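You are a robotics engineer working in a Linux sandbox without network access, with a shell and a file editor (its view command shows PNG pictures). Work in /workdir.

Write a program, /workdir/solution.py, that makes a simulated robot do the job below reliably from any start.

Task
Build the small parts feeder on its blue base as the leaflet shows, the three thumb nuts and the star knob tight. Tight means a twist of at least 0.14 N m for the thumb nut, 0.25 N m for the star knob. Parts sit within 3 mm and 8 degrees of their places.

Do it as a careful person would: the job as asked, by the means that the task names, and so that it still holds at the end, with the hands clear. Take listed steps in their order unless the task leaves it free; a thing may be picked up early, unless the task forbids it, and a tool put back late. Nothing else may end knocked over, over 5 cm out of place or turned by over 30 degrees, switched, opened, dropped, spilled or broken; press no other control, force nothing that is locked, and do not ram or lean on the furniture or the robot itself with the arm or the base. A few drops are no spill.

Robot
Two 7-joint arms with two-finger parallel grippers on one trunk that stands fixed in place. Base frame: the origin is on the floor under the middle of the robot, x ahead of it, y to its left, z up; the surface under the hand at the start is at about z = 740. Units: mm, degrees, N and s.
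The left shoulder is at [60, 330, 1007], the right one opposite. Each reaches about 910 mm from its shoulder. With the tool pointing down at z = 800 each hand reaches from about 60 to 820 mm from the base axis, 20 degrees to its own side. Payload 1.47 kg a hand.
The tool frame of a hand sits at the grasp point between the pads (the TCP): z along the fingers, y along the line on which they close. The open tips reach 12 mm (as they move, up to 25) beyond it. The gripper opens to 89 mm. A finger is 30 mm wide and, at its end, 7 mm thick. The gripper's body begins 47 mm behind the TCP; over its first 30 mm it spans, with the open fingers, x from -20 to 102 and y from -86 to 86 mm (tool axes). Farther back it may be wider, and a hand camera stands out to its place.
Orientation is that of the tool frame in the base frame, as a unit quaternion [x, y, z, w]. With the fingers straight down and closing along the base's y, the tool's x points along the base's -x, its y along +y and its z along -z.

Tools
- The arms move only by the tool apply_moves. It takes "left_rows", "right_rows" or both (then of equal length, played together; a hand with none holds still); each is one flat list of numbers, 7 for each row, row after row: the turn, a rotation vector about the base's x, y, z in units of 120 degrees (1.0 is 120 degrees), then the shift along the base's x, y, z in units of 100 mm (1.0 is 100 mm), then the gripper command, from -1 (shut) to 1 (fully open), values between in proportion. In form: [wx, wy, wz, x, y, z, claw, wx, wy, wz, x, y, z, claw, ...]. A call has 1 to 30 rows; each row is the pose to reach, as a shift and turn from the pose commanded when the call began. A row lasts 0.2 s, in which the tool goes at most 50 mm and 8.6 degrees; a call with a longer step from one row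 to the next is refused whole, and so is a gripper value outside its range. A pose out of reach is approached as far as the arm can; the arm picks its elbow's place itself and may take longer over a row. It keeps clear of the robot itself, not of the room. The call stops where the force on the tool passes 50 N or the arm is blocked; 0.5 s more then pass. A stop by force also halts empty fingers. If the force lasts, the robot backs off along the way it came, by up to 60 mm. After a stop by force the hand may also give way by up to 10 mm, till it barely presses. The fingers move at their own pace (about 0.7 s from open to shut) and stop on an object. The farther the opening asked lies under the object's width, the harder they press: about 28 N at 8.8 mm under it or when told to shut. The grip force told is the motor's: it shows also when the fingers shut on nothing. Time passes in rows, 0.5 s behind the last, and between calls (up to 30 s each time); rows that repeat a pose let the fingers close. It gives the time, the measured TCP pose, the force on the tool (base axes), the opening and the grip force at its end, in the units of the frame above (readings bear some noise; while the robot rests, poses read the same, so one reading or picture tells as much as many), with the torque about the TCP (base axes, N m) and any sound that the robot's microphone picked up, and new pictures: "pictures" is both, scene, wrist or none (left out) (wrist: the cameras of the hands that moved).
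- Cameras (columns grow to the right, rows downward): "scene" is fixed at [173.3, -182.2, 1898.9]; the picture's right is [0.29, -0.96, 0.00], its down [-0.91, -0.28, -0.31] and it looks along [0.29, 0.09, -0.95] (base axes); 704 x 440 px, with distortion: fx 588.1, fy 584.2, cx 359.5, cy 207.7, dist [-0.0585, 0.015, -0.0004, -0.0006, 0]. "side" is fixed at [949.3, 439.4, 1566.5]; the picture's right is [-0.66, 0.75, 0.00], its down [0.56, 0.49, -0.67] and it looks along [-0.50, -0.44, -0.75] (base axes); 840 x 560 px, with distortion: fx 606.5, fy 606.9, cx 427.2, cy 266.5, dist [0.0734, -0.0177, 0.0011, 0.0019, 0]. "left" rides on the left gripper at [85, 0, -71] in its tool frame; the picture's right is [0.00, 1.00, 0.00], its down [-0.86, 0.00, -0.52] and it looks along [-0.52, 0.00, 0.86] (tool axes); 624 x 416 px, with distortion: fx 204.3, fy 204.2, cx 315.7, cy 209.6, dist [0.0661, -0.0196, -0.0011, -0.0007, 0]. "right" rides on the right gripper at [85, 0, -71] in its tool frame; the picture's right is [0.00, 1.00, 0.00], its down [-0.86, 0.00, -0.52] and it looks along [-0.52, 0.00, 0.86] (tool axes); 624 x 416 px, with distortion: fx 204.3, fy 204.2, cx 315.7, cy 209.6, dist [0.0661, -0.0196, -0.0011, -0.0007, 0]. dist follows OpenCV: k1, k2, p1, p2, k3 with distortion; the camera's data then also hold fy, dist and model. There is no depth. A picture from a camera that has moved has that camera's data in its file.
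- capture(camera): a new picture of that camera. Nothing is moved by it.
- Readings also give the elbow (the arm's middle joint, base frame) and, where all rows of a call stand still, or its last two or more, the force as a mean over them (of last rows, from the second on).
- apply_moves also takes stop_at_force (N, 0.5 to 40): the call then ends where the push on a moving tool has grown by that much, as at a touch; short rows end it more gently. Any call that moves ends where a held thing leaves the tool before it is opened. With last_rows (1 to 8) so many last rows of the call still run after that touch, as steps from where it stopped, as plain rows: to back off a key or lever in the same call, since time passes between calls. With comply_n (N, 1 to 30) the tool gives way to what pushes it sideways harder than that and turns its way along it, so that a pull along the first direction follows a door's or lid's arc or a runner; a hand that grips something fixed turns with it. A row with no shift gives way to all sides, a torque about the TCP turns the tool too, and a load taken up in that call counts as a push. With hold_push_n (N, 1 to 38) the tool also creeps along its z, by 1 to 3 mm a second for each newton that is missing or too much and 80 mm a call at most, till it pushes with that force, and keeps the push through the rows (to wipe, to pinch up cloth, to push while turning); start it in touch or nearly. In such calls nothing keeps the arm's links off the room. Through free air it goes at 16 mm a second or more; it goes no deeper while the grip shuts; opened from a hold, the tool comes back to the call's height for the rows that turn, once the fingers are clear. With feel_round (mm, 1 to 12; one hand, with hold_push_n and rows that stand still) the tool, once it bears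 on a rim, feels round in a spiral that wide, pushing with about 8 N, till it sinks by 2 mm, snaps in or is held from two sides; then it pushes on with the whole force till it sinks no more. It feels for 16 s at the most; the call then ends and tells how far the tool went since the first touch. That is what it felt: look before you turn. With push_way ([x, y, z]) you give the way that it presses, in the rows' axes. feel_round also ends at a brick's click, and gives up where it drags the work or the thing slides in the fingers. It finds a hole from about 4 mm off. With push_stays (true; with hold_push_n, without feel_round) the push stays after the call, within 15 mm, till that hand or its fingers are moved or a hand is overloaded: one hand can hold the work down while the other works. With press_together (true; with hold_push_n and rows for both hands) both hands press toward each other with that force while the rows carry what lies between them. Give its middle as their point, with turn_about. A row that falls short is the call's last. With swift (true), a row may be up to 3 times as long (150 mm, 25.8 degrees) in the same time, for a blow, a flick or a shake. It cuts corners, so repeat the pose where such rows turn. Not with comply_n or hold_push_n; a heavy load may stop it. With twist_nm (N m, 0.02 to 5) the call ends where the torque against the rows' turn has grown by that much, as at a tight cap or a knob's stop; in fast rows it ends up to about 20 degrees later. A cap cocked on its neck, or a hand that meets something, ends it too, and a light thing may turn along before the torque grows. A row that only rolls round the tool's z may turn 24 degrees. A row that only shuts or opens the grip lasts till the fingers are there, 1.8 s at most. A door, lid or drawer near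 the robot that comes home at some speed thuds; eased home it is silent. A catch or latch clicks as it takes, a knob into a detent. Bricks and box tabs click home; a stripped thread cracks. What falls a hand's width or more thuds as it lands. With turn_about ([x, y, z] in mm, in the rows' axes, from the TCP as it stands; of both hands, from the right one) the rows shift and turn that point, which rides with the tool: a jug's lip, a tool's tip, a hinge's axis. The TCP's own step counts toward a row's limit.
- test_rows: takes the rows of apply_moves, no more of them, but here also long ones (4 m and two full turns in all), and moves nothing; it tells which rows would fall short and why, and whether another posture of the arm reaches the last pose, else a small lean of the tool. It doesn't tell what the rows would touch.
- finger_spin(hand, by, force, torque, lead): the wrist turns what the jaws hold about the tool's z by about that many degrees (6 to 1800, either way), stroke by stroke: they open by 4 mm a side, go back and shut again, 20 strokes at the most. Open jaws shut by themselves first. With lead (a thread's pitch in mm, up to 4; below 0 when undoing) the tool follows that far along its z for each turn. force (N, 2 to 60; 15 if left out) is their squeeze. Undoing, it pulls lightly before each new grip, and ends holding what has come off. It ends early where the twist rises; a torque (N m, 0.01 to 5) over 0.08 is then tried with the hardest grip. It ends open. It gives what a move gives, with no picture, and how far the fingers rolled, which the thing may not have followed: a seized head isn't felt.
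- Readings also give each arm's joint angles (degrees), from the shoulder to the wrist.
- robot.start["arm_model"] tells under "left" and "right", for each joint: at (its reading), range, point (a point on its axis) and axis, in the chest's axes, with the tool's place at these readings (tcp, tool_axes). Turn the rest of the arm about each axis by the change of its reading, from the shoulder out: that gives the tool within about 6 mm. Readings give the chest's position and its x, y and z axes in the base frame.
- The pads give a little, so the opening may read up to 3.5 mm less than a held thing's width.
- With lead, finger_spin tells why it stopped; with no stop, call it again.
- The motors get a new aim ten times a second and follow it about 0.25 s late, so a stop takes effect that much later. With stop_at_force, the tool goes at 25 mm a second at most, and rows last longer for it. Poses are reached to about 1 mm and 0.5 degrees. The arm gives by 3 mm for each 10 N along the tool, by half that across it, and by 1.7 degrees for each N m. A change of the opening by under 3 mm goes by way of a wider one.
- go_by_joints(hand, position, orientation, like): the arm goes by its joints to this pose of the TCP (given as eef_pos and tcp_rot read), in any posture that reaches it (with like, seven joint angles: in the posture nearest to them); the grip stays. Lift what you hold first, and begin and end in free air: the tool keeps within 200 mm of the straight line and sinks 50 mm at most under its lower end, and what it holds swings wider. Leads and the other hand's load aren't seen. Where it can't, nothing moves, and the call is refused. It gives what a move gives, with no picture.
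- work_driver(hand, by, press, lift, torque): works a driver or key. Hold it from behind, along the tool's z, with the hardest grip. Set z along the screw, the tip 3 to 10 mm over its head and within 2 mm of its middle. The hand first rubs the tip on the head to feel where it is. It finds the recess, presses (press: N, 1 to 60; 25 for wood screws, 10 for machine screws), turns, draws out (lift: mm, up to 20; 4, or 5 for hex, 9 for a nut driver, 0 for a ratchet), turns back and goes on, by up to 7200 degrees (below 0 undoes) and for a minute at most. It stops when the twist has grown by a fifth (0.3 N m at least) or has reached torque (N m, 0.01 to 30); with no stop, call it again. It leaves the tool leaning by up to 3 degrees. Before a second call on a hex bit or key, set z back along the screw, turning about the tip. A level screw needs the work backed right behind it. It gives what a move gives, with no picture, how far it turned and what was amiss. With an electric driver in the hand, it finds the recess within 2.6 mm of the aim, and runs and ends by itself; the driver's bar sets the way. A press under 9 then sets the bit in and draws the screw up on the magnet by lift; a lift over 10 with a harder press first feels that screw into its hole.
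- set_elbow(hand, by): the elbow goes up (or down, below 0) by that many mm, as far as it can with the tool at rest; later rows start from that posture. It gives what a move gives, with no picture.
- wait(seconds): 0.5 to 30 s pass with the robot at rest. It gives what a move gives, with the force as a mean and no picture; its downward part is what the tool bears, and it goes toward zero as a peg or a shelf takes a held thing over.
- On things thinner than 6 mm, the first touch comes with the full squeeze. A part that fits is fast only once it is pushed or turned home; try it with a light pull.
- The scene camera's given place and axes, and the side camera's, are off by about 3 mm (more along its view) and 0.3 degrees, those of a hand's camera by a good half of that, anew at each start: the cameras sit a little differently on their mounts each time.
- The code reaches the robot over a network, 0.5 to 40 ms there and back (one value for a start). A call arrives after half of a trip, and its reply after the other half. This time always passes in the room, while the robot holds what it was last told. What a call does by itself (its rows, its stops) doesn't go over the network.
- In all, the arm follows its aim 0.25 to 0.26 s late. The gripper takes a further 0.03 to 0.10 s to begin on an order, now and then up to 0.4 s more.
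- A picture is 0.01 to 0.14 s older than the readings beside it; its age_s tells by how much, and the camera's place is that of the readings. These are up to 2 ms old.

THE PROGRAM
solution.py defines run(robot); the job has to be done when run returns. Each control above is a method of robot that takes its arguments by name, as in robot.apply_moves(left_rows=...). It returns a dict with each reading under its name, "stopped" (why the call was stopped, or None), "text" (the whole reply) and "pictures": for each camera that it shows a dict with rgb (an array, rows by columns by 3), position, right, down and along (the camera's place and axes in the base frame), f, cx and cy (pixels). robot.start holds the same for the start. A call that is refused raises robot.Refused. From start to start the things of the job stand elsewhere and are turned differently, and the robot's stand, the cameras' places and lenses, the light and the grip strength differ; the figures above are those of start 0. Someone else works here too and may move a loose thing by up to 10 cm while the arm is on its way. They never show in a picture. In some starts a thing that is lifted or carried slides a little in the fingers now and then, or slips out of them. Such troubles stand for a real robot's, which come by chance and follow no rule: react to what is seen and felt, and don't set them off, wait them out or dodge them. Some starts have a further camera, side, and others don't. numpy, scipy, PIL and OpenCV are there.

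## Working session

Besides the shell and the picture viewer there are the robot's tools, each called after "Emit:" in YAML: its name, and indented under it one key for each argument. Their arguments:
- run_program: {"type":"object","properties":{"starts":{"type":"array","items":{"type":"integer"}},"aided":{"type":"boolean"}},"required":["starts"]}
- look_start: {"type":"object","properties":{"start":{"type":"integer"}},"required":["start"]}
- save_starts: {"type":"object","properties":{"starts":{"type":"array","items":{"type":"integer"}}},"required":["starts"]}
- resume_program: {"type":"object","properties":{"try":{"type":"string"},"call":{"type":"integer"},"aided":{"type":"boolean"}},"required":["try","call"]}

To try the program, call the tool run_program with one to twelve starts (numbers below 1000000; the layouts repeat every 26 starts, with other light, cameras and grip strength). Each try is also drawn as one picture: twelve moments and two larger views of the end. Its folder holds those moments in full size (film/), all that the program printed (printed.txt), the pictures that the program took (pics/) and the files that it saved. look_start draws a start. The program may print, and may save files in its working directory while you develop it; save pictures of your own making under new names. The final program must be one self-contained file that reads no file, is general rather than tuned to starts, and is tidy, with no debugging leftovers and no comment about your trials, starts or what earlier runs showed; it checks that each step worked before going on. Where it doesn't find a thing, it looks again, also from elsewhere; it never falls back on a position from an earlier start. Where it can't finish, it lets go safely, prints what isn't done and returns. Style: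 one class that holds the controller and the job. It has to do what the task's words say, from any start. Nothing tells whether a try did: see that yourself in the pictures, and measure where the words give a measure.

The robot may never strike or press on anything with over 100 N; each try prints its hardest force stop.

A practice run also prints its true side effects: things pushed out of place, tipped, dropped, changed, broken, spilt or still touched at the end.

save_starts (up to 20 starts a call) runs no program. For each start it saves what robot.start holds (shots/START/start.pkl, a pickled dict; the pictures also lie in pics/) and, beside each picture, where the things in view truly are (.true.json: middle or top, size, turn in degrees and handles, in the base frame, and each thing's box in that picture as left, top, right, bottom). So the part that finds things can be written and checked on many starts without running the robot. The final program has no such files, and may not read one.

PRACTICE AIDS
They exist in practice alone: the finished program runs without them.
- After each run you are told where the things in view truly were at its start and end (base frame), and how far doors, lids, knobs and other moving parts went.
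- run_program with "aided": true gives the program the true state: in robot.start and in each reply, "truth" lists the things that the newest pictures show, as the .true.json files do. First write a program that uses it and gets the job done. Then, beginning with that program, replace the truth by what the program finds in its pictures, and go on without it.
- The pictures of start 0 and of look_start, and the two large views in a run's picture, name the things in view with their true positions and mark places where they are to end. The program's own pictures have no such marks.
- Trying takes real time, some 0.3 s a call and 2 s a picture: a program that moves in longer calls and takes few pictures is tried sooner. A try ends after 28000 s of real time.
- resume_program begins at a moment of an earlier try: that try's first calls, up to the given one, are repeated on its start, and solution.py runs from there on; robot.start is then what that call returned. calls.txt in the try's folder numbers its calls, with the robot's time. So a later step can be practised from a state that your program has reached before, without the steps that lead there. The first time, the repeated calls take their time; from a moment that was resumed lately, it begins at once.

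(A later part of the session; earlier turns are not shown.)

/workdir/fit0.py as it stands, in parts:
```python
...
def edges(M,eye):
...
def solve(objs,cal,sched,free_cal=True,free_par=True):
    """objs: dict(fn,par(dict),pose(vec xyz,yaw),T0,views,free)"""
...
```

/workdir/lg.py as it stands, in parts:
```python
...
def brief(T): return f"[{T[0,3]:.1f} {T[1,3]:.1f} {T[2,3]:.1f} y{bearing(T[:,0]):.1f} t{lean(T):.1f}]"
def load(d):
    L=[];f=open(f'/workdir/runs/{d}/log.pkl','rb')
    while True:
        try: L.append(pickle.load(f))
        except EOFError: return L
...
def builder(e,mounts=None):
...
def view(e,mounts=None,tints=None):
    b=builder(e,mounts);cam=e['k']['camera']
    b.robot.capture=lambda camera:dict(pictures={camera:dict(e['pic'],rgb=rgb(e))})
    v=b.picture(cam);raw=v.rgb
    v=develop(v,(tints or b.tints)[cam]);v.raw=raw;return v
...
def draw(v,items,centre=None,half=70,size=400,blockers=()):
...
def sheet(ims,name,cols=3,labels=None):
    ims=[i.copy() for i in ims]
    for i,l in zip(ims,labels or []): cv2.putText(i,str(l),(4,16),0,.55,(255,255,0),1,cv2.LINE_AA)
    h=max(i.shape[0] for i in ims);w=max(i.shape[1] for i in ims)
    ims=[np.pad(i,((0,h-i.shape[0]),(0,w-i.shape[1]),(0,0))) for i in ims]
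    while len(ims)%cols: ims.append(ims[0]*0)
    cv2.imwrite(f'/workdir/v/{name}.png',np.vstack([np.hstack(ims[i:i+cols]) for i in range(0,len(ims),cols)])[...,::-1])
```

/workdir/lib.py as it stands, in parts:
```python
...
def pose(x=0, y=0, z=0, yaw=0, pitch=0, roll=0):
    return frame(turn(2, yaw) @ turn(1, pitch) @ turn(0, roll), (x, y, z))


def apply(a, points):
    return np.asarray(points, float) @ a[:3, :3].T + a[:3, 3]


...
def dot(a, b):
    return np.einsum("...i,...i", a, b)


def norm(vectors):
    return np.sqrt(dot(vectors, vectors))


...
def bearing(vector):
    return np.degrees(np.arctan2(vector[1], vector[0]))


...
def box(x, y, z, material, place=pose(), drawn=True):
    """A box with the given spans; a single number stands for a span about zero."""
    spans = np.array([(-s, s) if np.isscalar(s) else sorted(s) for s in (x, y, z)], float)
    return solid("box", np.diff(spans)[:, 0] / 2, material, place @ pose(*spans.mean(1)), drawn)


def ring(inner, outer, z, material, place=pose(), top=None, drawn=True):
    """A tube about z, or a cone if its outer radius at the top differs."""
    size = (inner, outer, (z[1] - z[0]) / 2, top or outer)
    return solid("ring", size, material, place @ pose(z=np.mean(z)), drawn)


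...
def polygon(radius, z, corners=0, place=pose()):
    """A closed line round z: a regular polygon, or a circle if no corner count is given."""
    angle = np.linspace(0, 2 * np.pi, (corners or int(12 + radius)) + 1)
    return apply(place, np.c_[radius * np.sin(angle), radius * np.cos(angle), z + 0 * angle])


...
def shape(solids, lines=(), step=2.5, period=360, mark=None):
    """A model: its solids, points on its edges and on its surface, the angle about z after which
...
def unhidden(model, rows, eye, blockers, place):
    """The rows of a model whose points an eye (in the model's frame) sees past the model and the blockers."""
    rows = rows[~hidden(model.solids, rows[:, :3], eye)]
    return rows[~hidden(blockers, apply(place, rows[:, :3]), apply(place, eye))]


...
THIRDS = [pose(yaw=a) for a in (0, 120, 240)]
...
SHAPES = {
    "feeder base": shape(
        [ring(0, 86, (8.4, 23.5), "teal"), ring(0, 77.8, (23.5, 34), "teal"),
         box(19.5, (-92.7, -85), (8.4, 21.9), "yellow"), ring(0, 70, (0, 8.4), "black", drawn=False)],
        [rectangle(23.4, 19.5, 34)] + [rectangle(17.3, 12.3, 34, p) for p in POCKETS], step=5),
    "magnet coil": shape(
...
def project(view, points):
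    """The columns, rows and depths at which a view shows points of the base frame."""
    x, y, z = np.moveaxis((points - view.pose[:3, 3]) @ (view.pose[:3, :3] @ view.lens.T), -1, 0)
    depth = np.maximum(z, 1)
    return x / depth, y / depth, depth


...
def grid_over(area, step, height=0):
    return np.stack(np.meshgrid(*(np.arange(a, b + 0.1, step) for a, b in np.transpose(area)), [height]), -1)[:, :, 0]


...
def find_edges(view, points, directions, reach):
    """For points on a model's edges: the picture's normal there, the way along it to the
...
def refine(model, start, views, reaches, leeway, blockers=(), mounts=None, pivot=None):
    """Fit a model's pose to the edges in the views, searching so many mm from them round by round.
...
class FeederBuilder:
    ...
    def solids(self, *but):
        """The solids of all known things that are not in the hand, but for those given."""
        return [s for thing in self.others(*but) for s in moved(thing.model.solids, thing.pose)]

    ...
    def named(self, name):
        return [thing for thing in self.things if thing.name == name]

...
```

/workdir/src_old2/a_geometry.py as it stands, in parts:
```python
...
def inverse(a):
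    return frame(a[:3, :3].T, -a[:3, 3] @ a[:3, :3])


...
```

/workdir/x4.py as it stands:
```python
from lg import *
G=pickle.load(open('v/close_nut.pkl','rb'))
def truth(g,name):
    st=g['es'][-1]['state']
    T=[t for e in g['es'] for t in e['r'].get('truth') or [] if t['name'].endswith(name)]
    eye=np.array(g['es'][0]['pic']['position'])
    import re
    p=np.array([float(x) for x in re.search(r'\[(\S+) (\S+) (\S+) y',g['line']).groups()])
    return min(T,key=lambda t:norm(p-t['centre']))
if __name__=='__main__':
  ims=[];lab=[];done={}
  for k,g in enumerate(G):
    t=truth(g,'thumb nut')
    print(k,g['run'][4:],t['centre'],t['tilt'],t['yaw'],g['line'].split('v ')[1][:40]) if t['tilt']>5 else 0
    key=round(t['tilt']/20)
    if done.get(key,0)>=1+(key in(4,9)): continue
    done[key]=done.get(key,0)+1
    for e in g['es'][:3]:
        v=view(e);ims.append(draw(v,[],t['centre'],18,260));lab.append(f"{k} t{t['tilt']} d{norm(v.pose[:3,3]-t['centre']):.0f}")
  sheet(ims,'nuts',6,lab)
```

View /workdir/v/nuts.png

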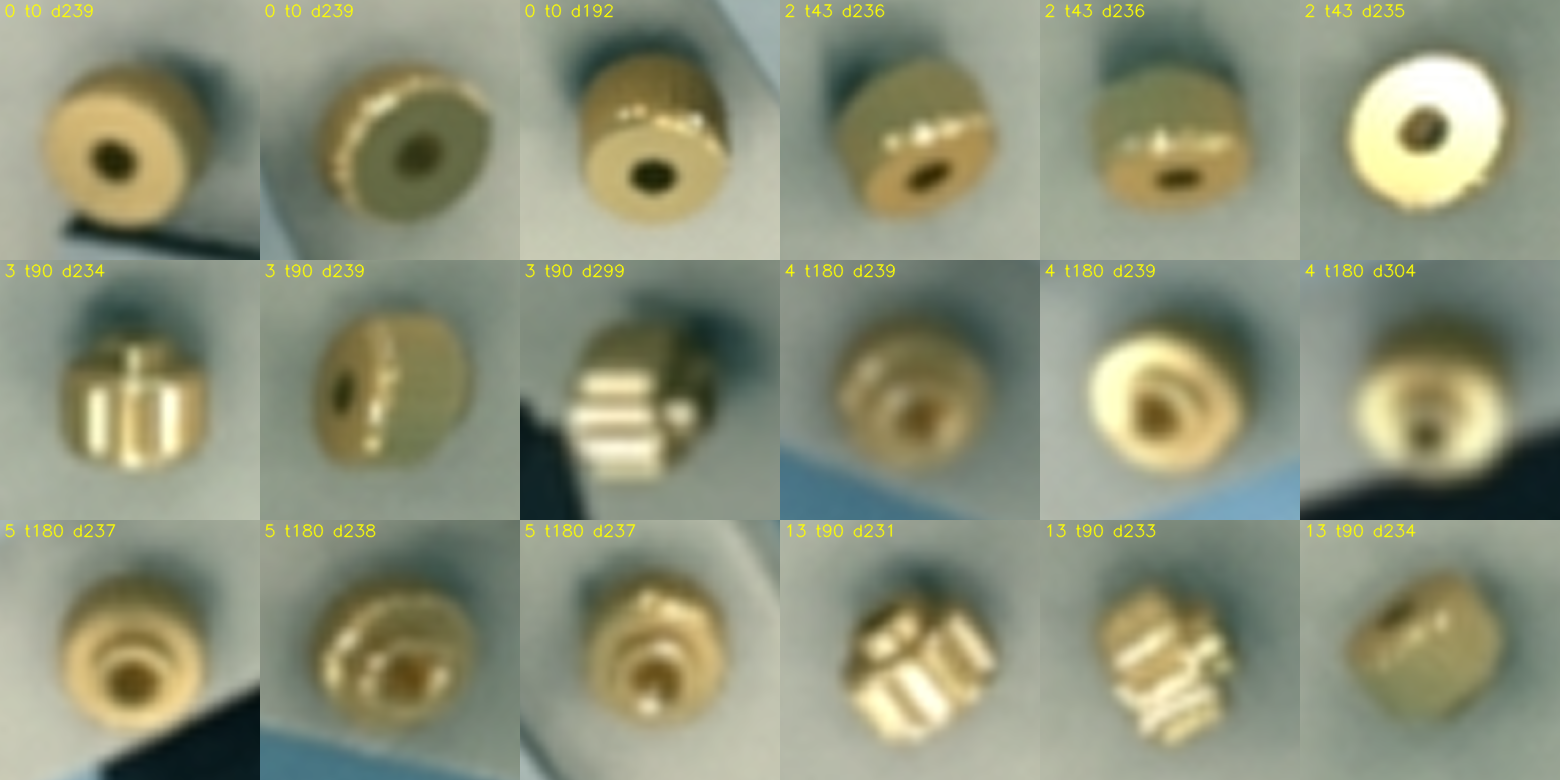

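```bash
cd /workdir; export OMP_NUM_THREADS=1 OPENBLAS_NUM_THREADS=1; cat > x5.py <<'E'
from lg import *
from x4 import truth
name=sys.argv[1];G=pickle.load(open(f'v/close_{name.split()[1]}.pkl','rb'))
import re
def est(g):
    x,y,z,yaw,t=map(float,re.search(r'\[(\S+) (\S+) (\S+) y(\S+) t(\S+)\]',g['line']).groups());return pose(x,y,z,yaw=yaw)
ims=[];lab=[]
for k in map(int,sys.argv[3:]):
    g=G[k];print(g['run'],g['line'])
    for e in g['es'][:2]:
        v=view(e);P=est(g);m=SHAPES[name]
        ims.append(draw(v,[],apply(P,m.centre),float(sys.argv[2]),500));ims.append(draw(v,[(m,P)],apply(P,m.centre),float(sys.argv[2]),500))
sheet(ims,'s',4)
E
python3 x5.py "drive plate" 60 0 3
```

```text
011_start0 385.1 #271 inspect drive plate right 2v q1.36[335.7 267.9 740.2 y105.9 t0.1] truth d[-0.4 -0.1  0.7] y107.0 t0 (1.4s)
011_start4 320.0 #232 inspect drive plate left 2v q1.42[342.0 200.6 740.1 y75.8 t0.0] truth d[-0.   0.5  0.6] y-69.0 t0 (1.5s)
```

View /workdir/v/s.png

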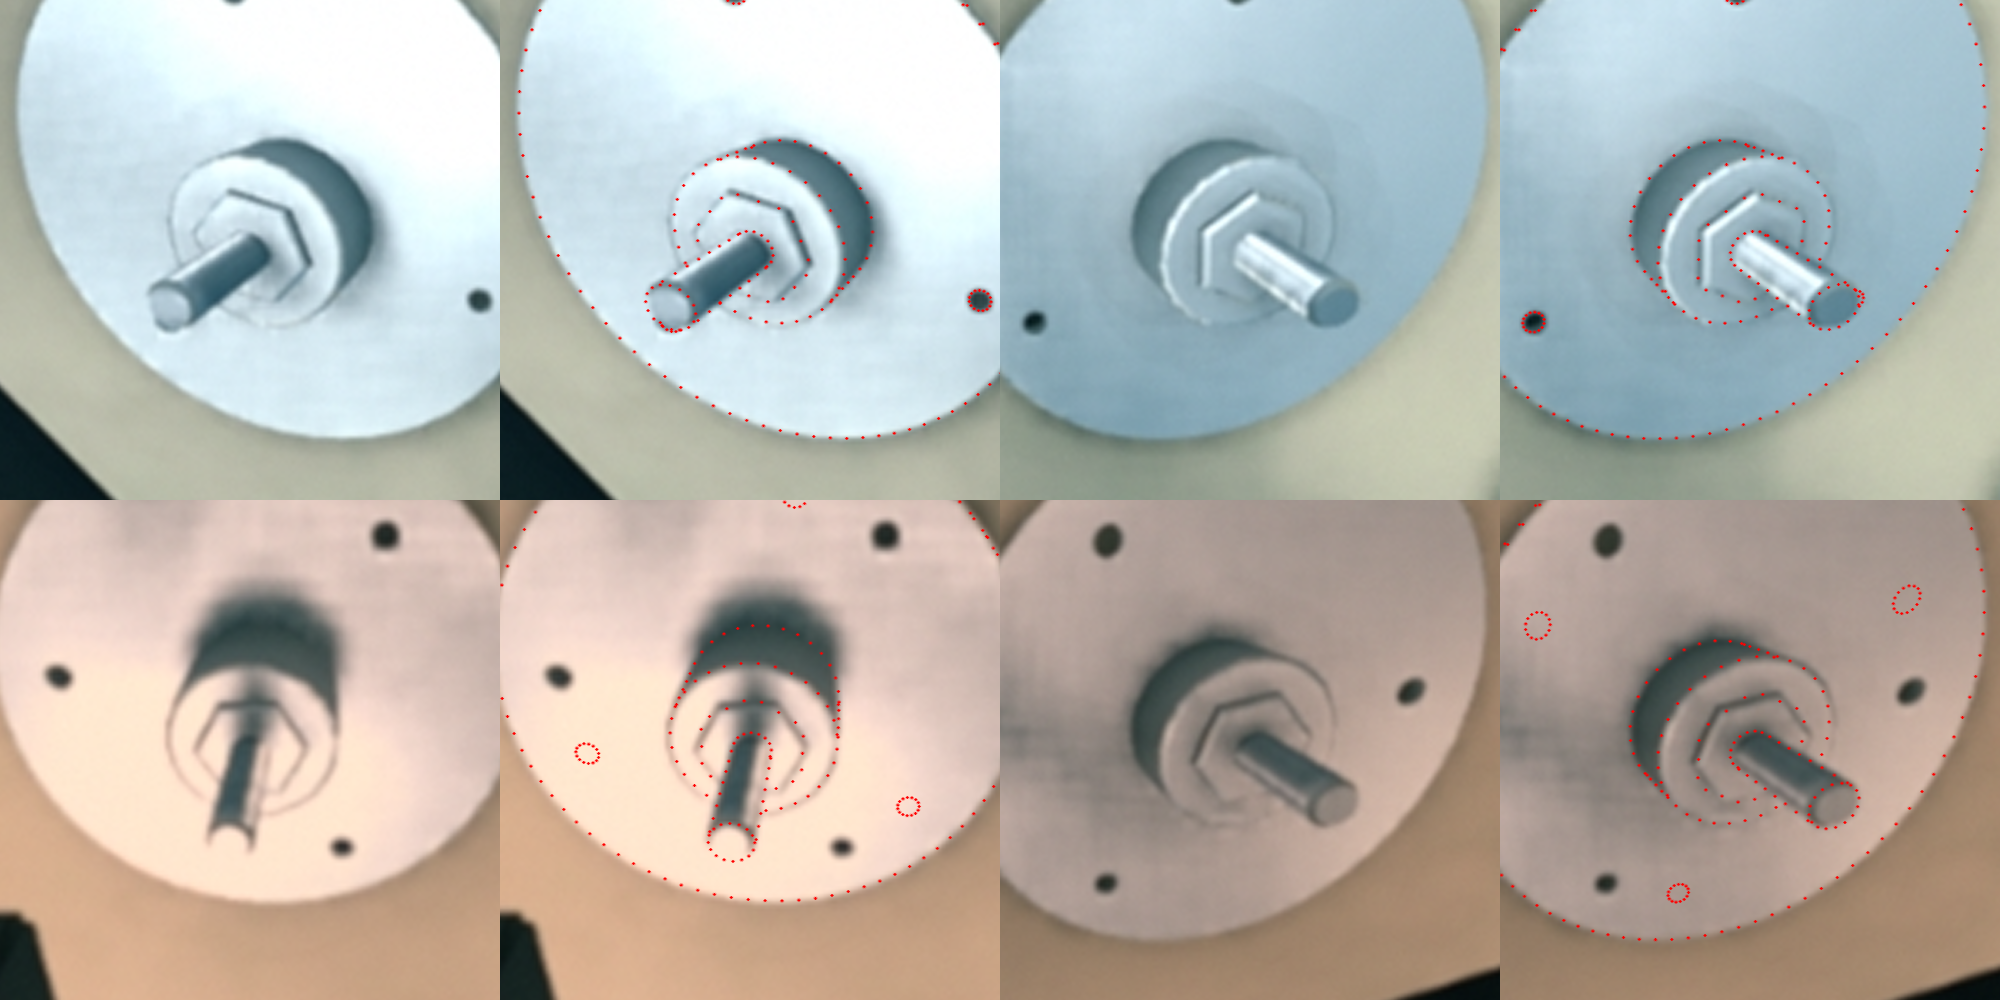

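```bash
cd /workdir; export OMP_NUM_THREADS=1 OPENBLAS_NUM_THREADS=1; cat > x6.py <<'E'
from lg import *
from x4 import truth
import re
def est(g):
    x,y,z,yaw,t=map(float,re.search(r'\[(\S+) (\S+) (\S+) y(\S+) t(\S+)\]',g['line']).groups());return pose(x,y,z,yaw=yaw)
def ortho(v,P,z,half,size):
    g=grid_over([(-half,-half),(half,half)],2*half/(size-1),z)[::-1];c,r,_=project(v,apply(P,g))
    return cv2.remap(v.raw,c.astype('f'),r.astype('f'),cv2.INTER_CUBIC)
if __name__=='__main__':
  G=pickle.load(open(f'v/close_plate.pkl','rb'));ims=[];lab=[]
  for k,g in enumerate(G):
    t=truth(g,'drive plate');P=est(g);print(k,g['run'],g['line'][20:90],t['yaw'],t['tilt'])
    if 'LOST' in g['line']: continue
    P=pose(*P[:3,3],yaw=t['yaw'])
    v=view(g['es'][0]);a=ortho(v,P,6.4,65,300);b=ortho(v,P,36,20,300);ims+=[a,b];lab+=[f"{k} {g['run'][4:]}",'']
  sheet(ims,'s',6,lab)
E
python3 x6.py
```

```text
0 011_start0 rive plate right 2v q1.36[335.7 267.9 740.2 y105.9 t0.1] truth d[-0.4  107.0 0
1 011_start2 rive plate right 2v q0.44LOST[341.0 262.8 740.0 y114.6 t0.0] truth d[- -5.0 0
2 011_start2 rive plate left 3v q1.50[396.0 237.0 740.4 y113.0 t0.3] truth d[0.1 0. -6.0 0
3 011_start4 rive plate left 2v q1.42[342.0 200.6 740.1 y75.8 t0.0] truth d[-0.   0 -69.0 0
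4 011_start4 rive plate left 2v q1.42[341.7 202.0 740.1 y55.3 t0.1] truth d[-0.2 -0 -71.0 0
5 011_start4 rive plate left 2v q1.47[341.7 201.7 740.1 y51.2 t0.1] truth d[-0.4 -0 -68.0 0
6 011_start7 rive plate left 2v q1.32[371.9 323.1 740.4 y104.1 t0.3] truth d[-0.2   -15.0 0
7 011_start12 rive plate left 2v q1.47[344.6 323.1 740.2 y36.1 t0.1] truth d[-0.5  0 -83.0 0
8 011_start13 rive plate left 2v q1.40[400.3 446.4 740.2 y60.8 t0.1] truth d[ 0.2 -0 101.0 0
9 011_start13 rive plate left 2v q1.43[401.0 445.7 740.2 y101.0 t0.2] truth d[-0.  - 102.0 0
10 011_start14 rive plate left 2v q1.41[313.3 450.8 740.1 y58.0 t0.1] truth d[-0.7 -0 179.0 0
11 011_start19 ive plate left 3v q0.92[514.1 301.2 740.3 y105.1 t0.3] truth d[-2.1  0 -79.0 0
12 011_start19 rive plate left 3v q0.95[514.2 301.5 740.2 y160.2 t0.2] truth d[-1.9   -79.0 0
13 011_start19 rive plate left 3v q0.83[514.6 302.0 740.3 y116.0 t0.3] truth d[-1.5   -79.0 0
```

View /workdir/v/s.png

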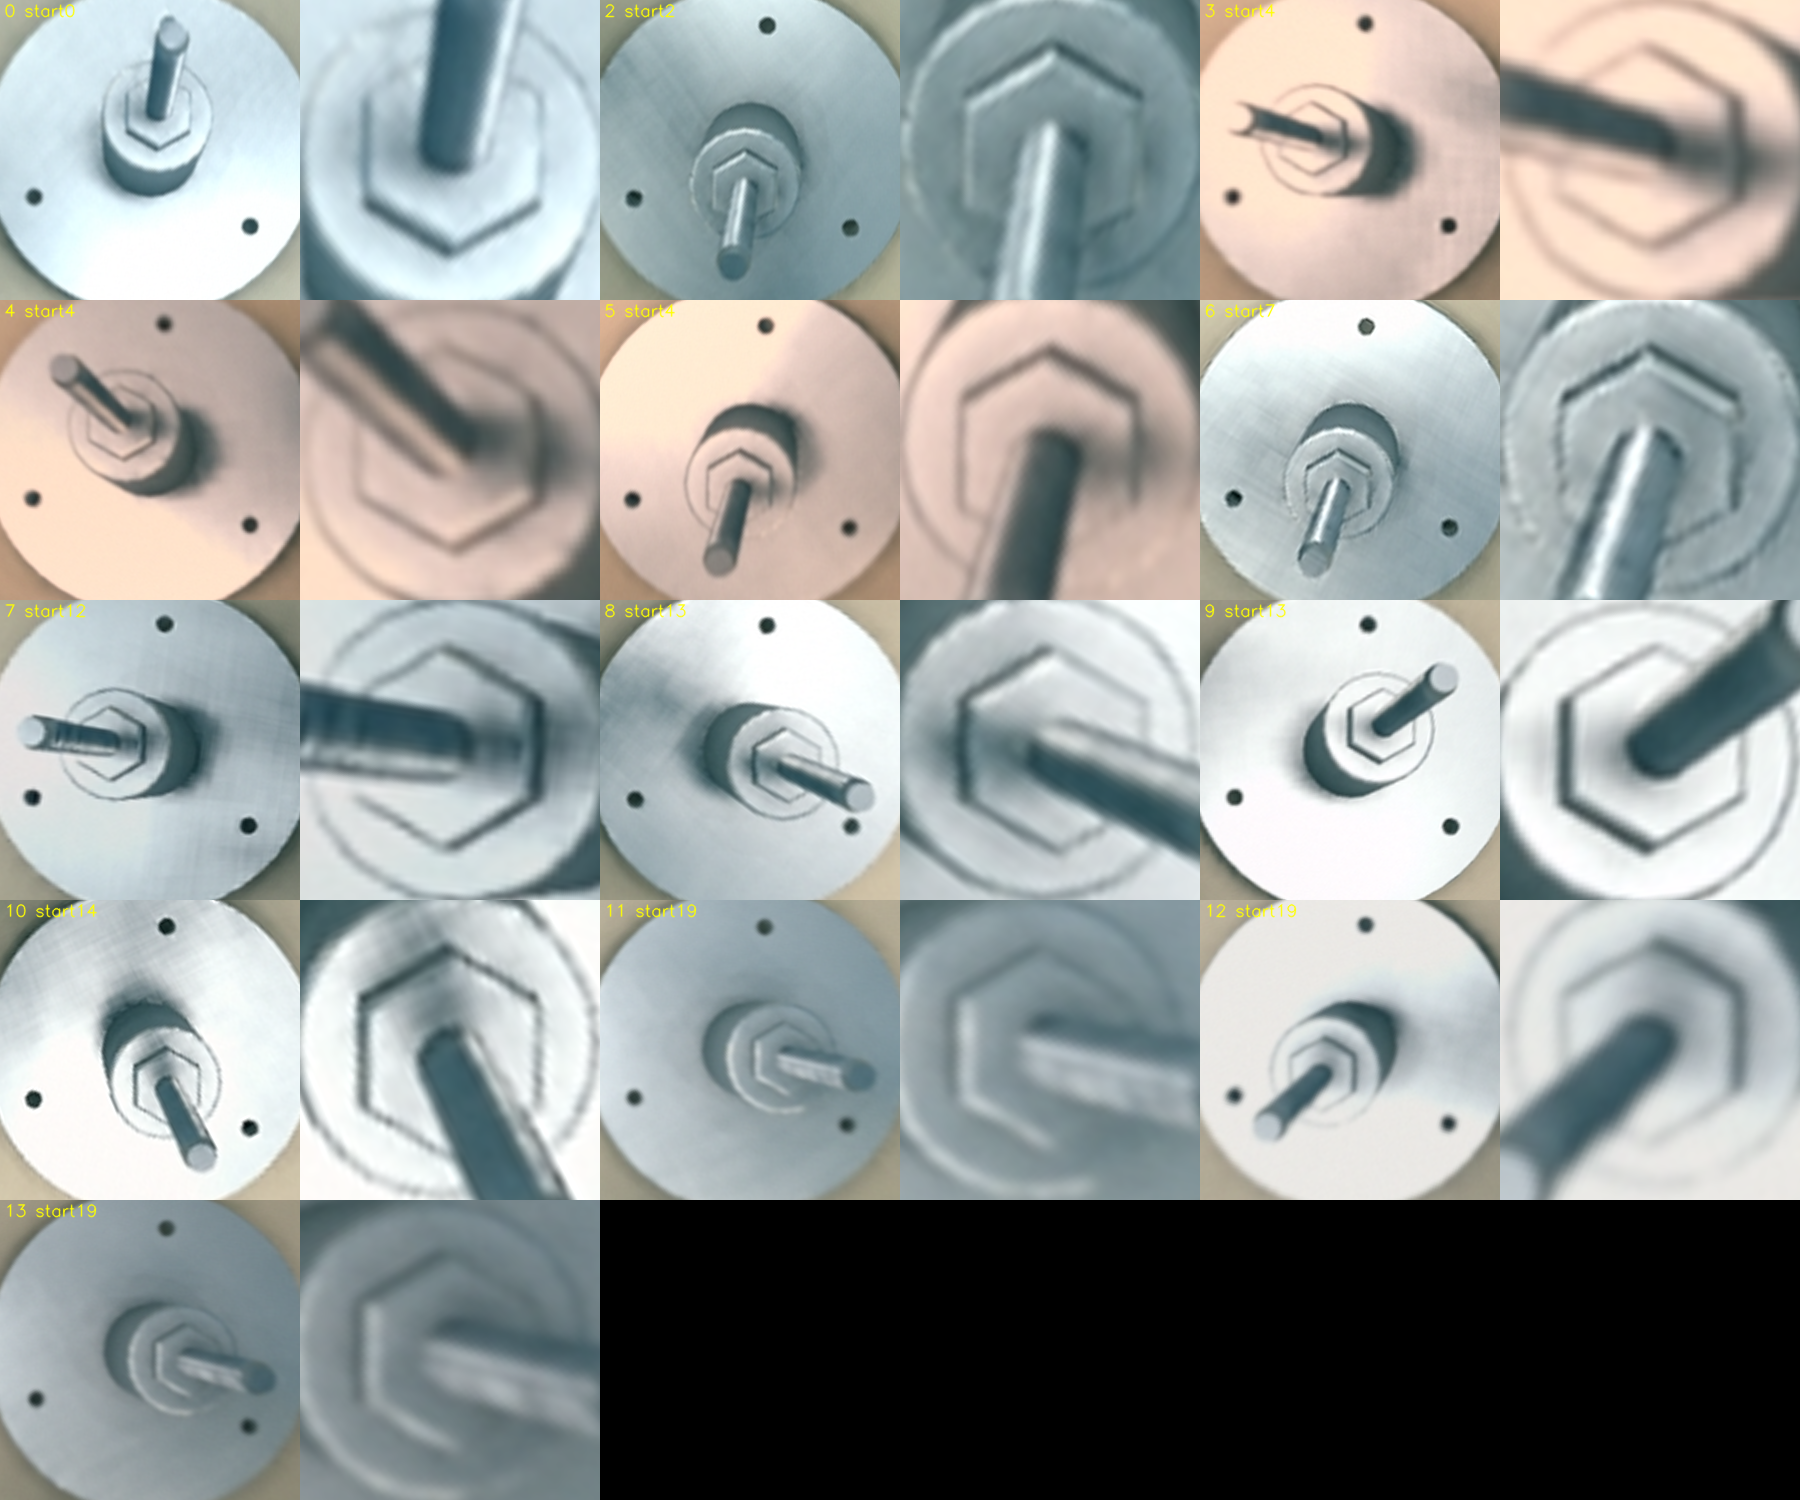

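```bash
cd /workdir; export OMP_NUM_THREADS=1 OPENBLAS_NUM_THREADS=1; cat > x2.py <<'E'
from lg import *
from collections import Counter
C=Counter()
for run in ['011_start12','011_start13','011_start0','011_start2','011_start14','011_start7']:
    L=load(run);base=None
    for i,e in enumerate(L):
        T=e['r'].get('truth') or []
        for t in T:
            if t['name']=='feeder base': base=np.array(t['centre'])
        for t in T:
            if base is not None and norm((base-t['centre'])[:2])<70 and t['tilt']<=1 and e['n']=='capture' and e['state']['held'] is None: C[t['name'],t['centre'][2],*t['foot_top_z']]+=1
for k in sorted(C):
    if C[k]>8: print(k,C[k])
E
python3 x2.py
cat > ba.py <<'E'
# bundle adjustment of a model's dimensions over groups of views
from lg import *
import re
def est(g):
    x,y,z,yaw,t=map(float,re.search(r'\[(\S+) (\S+) (\S+) y(\S+) t(\S+)\]',g['line']).groups());return pose(x,y,z,yaw=yaw)
def truth(g,name):
    T=[t for e in g['es'] for t in e['r'].get('truth') or [] if t['name'].endswith(name)]
    p=est(g)[:3,3];return min(T,key=lambda t:norm(p-t['centre']))
def adjust(make,p0,groups,leeway,rounds=(2,1.5,1,.7,.7,.7),sig=3):
    """groups: list of [pose, views, blockers]"""
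    names=list(p0);p=np.array([p0[n] for n in names],float);n=len(p)
    for reach in rounds:
        m=make(**dict(zip(names,p)));D=[]
        for k in range(n):
            for h in(1e-3,-1e-3,1e-5):
                q=p.copy();q[k]+=h;mm=make(**dict(zip(names,q)))
                if mm.edges.shape==m.edges.shape: break
            D.append((mm.edges[:,:3]-m.edges[:,:3])/h if mm.edges.shape==m.edges.shape else 0*m.edges[:,:3])
        D=np.stack(D,-1);m.edges=np.c_[m.edges,np.arange(len(m.edges))]
        N=np.eye(n)/sig**2;b=-(p-[p0[k] for k in names])/sig**2;res=[]
        class M: pass
        for g in groups:
            m2=Record(**vars(m));m2.edges=m.edges[:,:13]
            g[0]=refine(m2,g[0],g[1],(reach,reach),leeway,g[2]);P=g[0]
            A=np.zeros((n+6,n+6));r=np.zeros(n+6);A[n:,n:]=np.diag(1/np.array(leeway,float)**2)
            for v in g[1]:
                eye=apply(inverse(P),v.pose[:3,3]);E=m.edges;way=eye-E[:,:3]
                E=unhidden(m,E[np.abs(dot(way,E[:,7:10]))<=np.abs(dot(way,E[:,10:13]))],eye,g[2],P)
                if not len(E): continue
                pts=apply(P,E[:,:3]);loc=apply(inverse(v.pose),pts);d=np.maximum(loc[:,2:],20);sc=v.focal/d.mean();px=np.clip(reach*sc,.7,6)
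                nrm,miss,w=find_edges(v,pts,E[:,3:6]@P[:3,:3].T,px)
                own=np.c_[nrm,-dot(nrm,loc[:,:2])/d[:,0]]*v.focal/d@v.pose[:3,:3].T@P[:3,:3]
                J=np.c_[np.einsum('ni,nik->nk',own,D[E[:,13].astype(int)]),own,np.radians(np.cross(E[:,:3]-m.centre,own))]
                w=w*np.minimum(E[:,6]*sc/3,1)/(1+(2*miss/px)**2)
                A+=J.T@(J*w[:,None]);r+=J.T@(miss*w);res.append((w.sum(),len(w),(w*miss**2).sum()))
            K=A[:n,n:]@inverse(A[n:,n:]);N+=A[:n,:n]-K@A[n:,:n];b+=r[:n]-K@r[n:]
        p+=np.linalg.solve(N,b);res=np.sum(res,0)
    sd=np.sqrt(np.diag(inverse(N)))
    print(f'w {res[0]/res[1]:.2f} rms {np.sqrt(res[2]/res[0]):.2f}',' '.join(f'{k}={x:.2f}({s:.2f})' for k,x,s in zip(names,p,sd)))
    return dict(zip(names,p))
def groups(name,limit=14,test=lambda t:t['tilt']==0,yaw=None):
    out=[]
    for g in pickle.load(open(f'v/close_{name.split()[1]}.pkl','rb')):
        if 'LOST' in g['line'] or 'start19' in g['run']: continue
        t=truth(g,name)
        if not test(t) or t['foot_top_z'][0]>760: continue
        P=est(g)
        if norm((apply(P,SHAPES[name].centre)-t['centre'])[:2])>4: continue
        P=pose(*P[:2,3],t['foot_top_z'][0],yaw=bearing(P[:,0]) if yaw is None else t['yaw']+yaw)
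        b=builder(g['es'][-1]);near=min((x for x in b.things if x.name==name),key=lambda x:norm(x.pose[:3,3]-P[:3,3]))
        out.append([P,[view(e) for e in g['es']],b.solids(near)])
        if len(out)==limit: break
    return out
LEV=(5,5,.02,.02,.02,5)
E
cat > x7.py <<'E'
from ba import *
def plate(R,t,r,h,hx,hh,rs,H,hole,sx,sy,hy):
    return shape([ring(0,R,(0,t),'steel'),ring(0,r,(t,h),'steel'),ring(0,11,(h,hh),'steel',drawn=False),ring(0,rs,(hh,H),'steel')],
      [polygon(hx,hh,6,pose(yaw=hy)),polygon(hx,h,6,pose(yaw=hy))]+[polygon(hole,t,12,place=p@pose(sx,sy)) for p in THIRDS],step=3,period=120)
G=groups('drive plate',yaw=0)
adjust(plate,dict(R=71.8,t=6.4,r=20.6,h=33,hx=14,hh=37,rs=4.7,H=75,hole=3.3,sx=7,sy=54,hy=0),G,LEV)
print([brief(g[0]) for g in G])
def nut(R,r,c,H,hole): return shape([ring(hole,R,(c,H),'brass'),ring(hole,r,(0,c),'brass')],step=1.8,period=0)
G=groups('thumb nut',30);adjust(nut,dict(R=9.4,r=5.7,c=3.3,H=14.7,hole=3.1),G,LEV)
def cone(R,c,H,top,hole): return shape([ring(0,R,(0,c),'white'),ring(hole,R,(c,H),'white',top=top)],step=3,period=0)
G=groups('centre cone',30);print(len(G));adjust(cone,dict(R=27.1,c=9.5,H=18,top=14.5,hole=5.4),G,LEV)
def spring(fx,fy,fh,t0,t1,ty,z0,z1,sx,sr,H,lx,lp,lw):
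    L=pose(x=lx,z=35,pitch=lp)
    return shape([box(fx,fy,(0,fh),'steel'),box((t0,t1),ty,(z0,z1),'steel'),ring(0,sr,(z1,H),'steel',pose(x=sx)),box((2,3.6),lw,25,'olive',L),box((-3.6,-2),lw,25,'olive',L)],step=3)
G=groups('spring pack',20);adjust(spring,dict(fx=16.5,fy=11,fh=17,t0=-3.5,t1=16.2,ty=11,z0=56.3,z1=70.3,sx=6.3,sr=2.8,H=89,lx=-2.5,lp=19.6,lw=10.2),G,LEV)
E
time python3 x7.py
```

```text
('drive cover', 808.0, 764.0, 852.0) 231
('drive plate', 871.0, 834.0, 909.0) 501
('feeder base', 757.0, 740.0, 774.0) 857
('magnet coil', 797.0, 764.0, 830.0) 619
('small feeder bowl', 890.0, 868.0, 912.0) 62
('spring pack', 808.0, 764.0, 853.0) 1703
('thumb nut', 848.0, 841.0, 856.0) 989
w 0.45 rms 0.23 R=71.43(0.02) t=7.46(0.06) r=20.99(0.04) h=34.76(0.14) hx=14.12(0.06) hh=39.01(0.18) rs=4.92(0.04) H=74.48(0.19) hole=3.41(0.06) sx=7.23(0.61) sy=54.02(0.11) hy=-0.11(0.93)
['[335.8 268.1 740.0 y106.8 t0.0]', '[396.2 237.0 740.0 y-6.0 t0.0]', '[342.2 200.5 740.0 y-69.0 t0.0]', '[341.5 201.9 740.0 y-70.2 t0.0]', '[341.7 201.9 740.0 y-67.9 t0.0]', '[372.1 323.0 740.0 y-15.0 t0.0]', '[344.7 323.0 740.0 y-82.8 t0.0]', '[400.3 446.4 740.0 y101.4 t0.0]', '[401.1 445.8 740.0 y101.9 t0.0]', '[313.4 450.9 740.0 y179.0 t0.0]']
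w 0.14 rms 0.27 R=9.60(0.04) r=5.72(0.33) c=4.45(0.18) H=15.17(0.09) hole=2.93(0.07)
17
w 0.47 rms 0.17 R=27.18(0.03) c=9.86(0.07) H=18.56(0.12) top=14.62(0.07) hole=5.28(0.07)
w 0.27 rms 0.34 fx=15.75(0.06) fy=10.73(0.06) fh=16.26(0.18) t0=-2.59(0.08) t1=16.67(0.08) ty=10.68(0.04) z0=56.81(0.18) z1=70.52(0.10) sx=7.13(0.08) sr=2.85(0.04) H=89.21(0.21) lx=-1.53(0.09) lp=20.57(0.32) lw=10.11(0.04)
real	0m50.714s
user	0m53.157s
sys	0m1.849s
```

```bash
cd /workdir; export OMP_NUM_THREADS=1 OPENBLAS_NUM_THREADS=1; cat > x7.py <<'E'
from ba import *
def bowl(ri,ro,H,fl,hx,hy,a1,a2,a3,lr,lz,lt,lw,le,pw,ph,ox,oy0,oy1,oz):
    lugs=[pose(yaw=a)@pose(x=lr) for a in(a1,a2,a3)]
    return shape([ring(ri,ro,(0,H),"steel",drawn=False), ring(13.5,ri,(0,fl),"steel",drawn=False),box((79,ox),(oy0,oy1),(35.1,oz),"steel")]
        +[box((-14,le),lw,(lt,lz),"steel",l) for l in lugs]+[box(pw,pw,(lz,ph),"steel",l) for l in lugs]
        +[box((66,78),14,(0,4+(a-50)/11),"steel",pose(yaw=a),drawn=False) for a in range(60,380,20)],
        [polygon(ri,H,90),polygon(ro,H,90),polygon(ro,0,90),polygon(hx,fl,6,pose(yaw=hy))],step=3)
G=[]
for g in pickle.load(open('v/close_bowl.pkl','rb')):
    if 'LOST' in g['line'] or 'start19' in g['run']: continue
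    t=truth(g,'feeder bowl');P=est(g)
    print(g['run'],g['line'][28:110],t['centre'],t['foot_top_z']) if t['tilt']==0 else 0
    if t['tilt']>0 or abs(P[2,3]-t['foot_top_z'][0])>3: continue
    P=pose(*P[:2,3],t['foot_top_z'][0],yaw=t['yaw'])
    b=builder(g['es'][-1]);near=b.named('feeder bowl')[0]
    G.append([P,[view(e) for e in g['es']],b.solids(near)])
print(len(G))
p=adjust(bowl,dict(ri=78.2,ro=81.7,H=44,fl=4,hx=14.4,hy=0,a1=305,a2=235,a3=180,lr=94.5,lz=22,lt=19.4,lw=9.2,le=9.5,pw=4.6,ph=36.5,ox=113,oy0=6,oy1=25.8,oz=43.5),G,(5,5,.02,.02,.02,.3),rounds=(1.5,1,.7,.7),sig=1.5)
m=bowl(**p);ims=[]
for g in G[1:3]:
  for v in g[1][:2]: ims+=[draw(v,[(m,g[0])],apply(g[0],m.centre),130,800)]
sheet(ims,'s',2)
E
time python3 x7.py
```

```text
011_start0 owl right 2v q1.08[429.3 -469.7 740.5 y115.2 t0.3] truth d[-0.6  0.3  0.5] y115.0  [432.0, -464.0, 762.0] [740.0, 784.0]
011_start2 owl right 2v q1.16[578.6 -468.5 740.7 y-58.3 t0.5] truth d[ 0.1 -0.5  0.7] y-58.0  [577.0, -474.0, 762.0] [740.0, 784.0]
011_start2 owl right 2v q1.23[579.7 -467.8 740.5 y-58.4 t0.4] truth d[ 0.3 -0.7  0.6] y-58.0  [578.0, -473.0, 762.0] [740.0, 784.0]
011_start2 owl right 2v q1.04[580.5 -468.8 740.4 y73.5 t0.3] truth d[8.  9.4 0.4] y-58.0 t0 ( [578.0, -475.0, 762.0] [740.0, 784.0]
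011_start2 owl right 2v q0.97[580.3 -469.6 740.2 y114.9 t0.1] truth d[ 4.4 11.4  0.2] y-58.0  [578.0, -475.0, 762.0] [740.0, 784.0]
011_start2 owl right 2v q1.24[580.4 -469.1 740.4 y-58.0 t0.3] truth d[ 1.  -0.2  0.4] y-58.0  [578.0, -475.0, 762.0] [740.0, 784.0]
011_start2 owl right 2v q1.23[580.7 -468.3 740.4 y-58.1 t0.3] truth d[ 1.4 -0.6  0.4] y-58.0  [578.0, -474.0, 762.0] [740.0, 784.0]
011_start2 owl right 2v q1.18[581.5 -467.7 740.4 y-59.4 t0.3] truth d[ 1.1 -0.9  0.4] y-59.0  [579.0, -473.0, 762.0] [740.0, 784.0]
011_start2 owl right 2v q1.25[582.4 -467.9 740.4 y-59.5 t0.3] truth d[0.9 0.1 0.5] y-59.0 t0  [580.0, -474.0, 762.0] [740.0, 784.0]
011_start2 owl right 2v q1.22[583.3 -467.6 740.5 y-59.7 t0.3] truth d[ 0.8 -0.8  0.4] y-59.0  [581.0, -473.0, 762.0] [740.0, 784.0]
011_start2 bowl right 2v q1.20[582.8 -466.6 740.4 y-59.8 t0.3] truth d[ 0.2 -0.8  0.4] y-60.0 [581.0, -472.0, 762.0] [740.0, 784.0]
011_start2 bowl right 2v q1.19[583.3 -467.4 740.3 y-59.8 t0.2] truth d[ 0.7 -0.5  0.3] y-59.0 [581.0, -473.0, 762.0] [740.0, 784.0]
011_start7 owl right 2v q1.32[591.4 -460.6 740.4 y73.7 t0.3] truth d[-0.2  0.5  0.4] y74.0 t0 [597.0, -458.0, 762.0] [740.0, 784.0]
011_start7 owl right 2v q1.31[591.4 -460.4 740.3 y73.7 t0.2] truth d[-0.2  0.6  0.4] y74.0 t0 [597.0, -458.0, 762.0] [740.0, 784.0]
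011_start7 owl left 2v q0.68[499.8 -19.1 842.2 y142.8 t0.0] truth d[ -1.2  18.1 -25.8] y-86.0 [500.0, -31.0, 890.0] [868.0, 912.0]
011_start12 owl right 2v q1.15[490.2 -516.9 740.3 y101.2 t0.2] truth d[ 1.5 11.5  0.3] y-24.0  [492.0, -523.0, 762.0] [740.0, 784.0]
011_start12 owl right 2v q1.19[490.4 -516.8 740.6 y-24.0 t0.4] truth d[0.6 0.5 0.7] y-24.0 t0  [492.0, -523.0, 762.0] [740.0, 784.0]
011_start12 owl right 2v q1.13[492.7 -516.5 740.3 y99.6 t0.2] truth d[ 3.3 11.7  0.3] y-24.0 t [493.0, -523.0, 762.0] [740.0, 784.0]
011_start12 owl right 2v q1.23[492.0 -516.7 740.5 y-23.8 t0.3] truth d[1.2 0.5 0.5] y-24.0 t0  [493.0, -523.0, 762.0] [740.0, 784.0]
011_start12 owl right 2v q1.27[493.1 -517.5 740.5 y-24.0 t0.4] truth d[ 1.3 -0.2  0.6] y-24.0  [494.0, -523.0, 762.0] [740.0, 784.0]
011_start12 owl right 2v q1.34[439.3 -516.8 740.2 y-24.6 t0.1] truth d[0.6 0.3 0.2] y-25.0 t0  [441.0, -523.0, 762.0] [740.0, 784.0]
011_start12 owl right 2v q1.36[441.6 -516.1 740.3 y-24.5 t0.2] truth d[ 1.9 -0.1  0.3] y-25.0  [442.0, -522.0, 762.0] [740.0, 784.0]
011_start12 owl right 2v q1.29[442.3 -516.7 740.5 y-24.0 t0.3] truth d[0.5 0.5 0.5] y-24.0 t0  [444.0, -523.0, 762.0] [740.0, 784.0]
011_start12 owl right 2v q1.19[442.3 -517.2 740.6 y-23.9 t0.4] truth d[ 0.5 -0.   0.6] y-24.0  [444.0, -523.0, 762.0] [740.0, 784.0]
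011_start12 owl right 2v q1.29[442.6 -516.3 740.4 y-24.8 t0.3] truth d[ 1.8 -0.3  0.4] y-25.0  [443.0, -522.0, 762.0] [740.0, 784.0]
011_start12 owl right 2v q1.25[442.5 -515.5 740.5 y-25.2 t0.4] truth d[1.8 0.7 0.5] y-25.0 t0  [443.0, -522.0, 762.0] [740.0, 784.0]
011_start12 owl right 2v q1.29[444.4 -514.5 740.4 y-25.4 t0.3] truth d[ 1.6 -0.5  0.4] y-26.0  [445.0, -520.0, 762.0] [740.0, 784.0]
011_start13 owl right 2v q1.07[611.5 -368.2 740.3 y52.7 t0.2] truth d[9.7 5.8 0.3] y-72.0 t0 ( [608.0, -373.0, 762.0] [740.0, 784.0]
011_start13 owl right 2v q1.19[611.4 -367.9 740.3 y-72.6 t0.2] truth d[ 0.6 -0.4  0.3] y-72.0  [608.0, -373.0, 762.0] [740.0, 784.0]
011_start13 owl right 2v q1.23[612.2 -368.2 740.3 y-72.1 t0.2] truth d[ 1.5 -0.8  0.3] y-72.0  [608.0, -373.0, 762.0] [740.0, 784.0]
011_start13 owl right 2v q1.28[613.6 -368.6 740.3 y-71.9 t0.2] truth d[ 1.9 -1.3  0.3] y-72.0  [609.0, -373.0, 762.0] [740.0, 784.0]
011_start14 owl right 2v q1.15[543.7 -393.5 740.2 y151.1 t0.1] truth d[-1.  -0.5  0.2] y151.0  [543.0, -387.0, 762.0] [740.0, 784.0]
011_start14 owl right 2v q1.15[543.8 -393.4 740.5 y151.7 t0.3] truth d[-1.2 -0.4  0.4] y151.0  [543.0, -387.0, 762.0] [740.0, 784.0]
011_start14 owl right 2v q1.18[542.8 -394.9 740.6 y152.2 t0.4] truth d[-1.3 -0.8  0.6] y151.0  [542.0, -388.0, 762.0] [740.0, 784.0]
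011_start14 owl right 2v q0.91[543.2 -397.1 740.1 y93.4 t0.1] truth d[ 4.3 -2.3  0.1] y151.0 t [543.0, -390.0, 762.0] [740.0, 784.0]
34
w 0.38 rms 0.24 ri=77.81(0.01) ro=80.95(0.01) H=44.70(0.02) fl=4.86(0.09) hx=14.37(0.04) hy=-0.07(0.42) a1=304.88(0.06) a2=234.94(0.06) a3=179.93(0.06) lr=94.66(0.05) lz=23.42(0.12) lt=21.56(0.23) lw=9.12(0.03) le=9.97(0.08) pw=4.18(0.03) ph=36.38(0.14) ox=112.07(0.13) oy0=6.15(0.10) oy1=25.59(0.10) oz=43.89(0.12)
real	0m28.429s
user	0m28.723s
sys	0m0.739s
```

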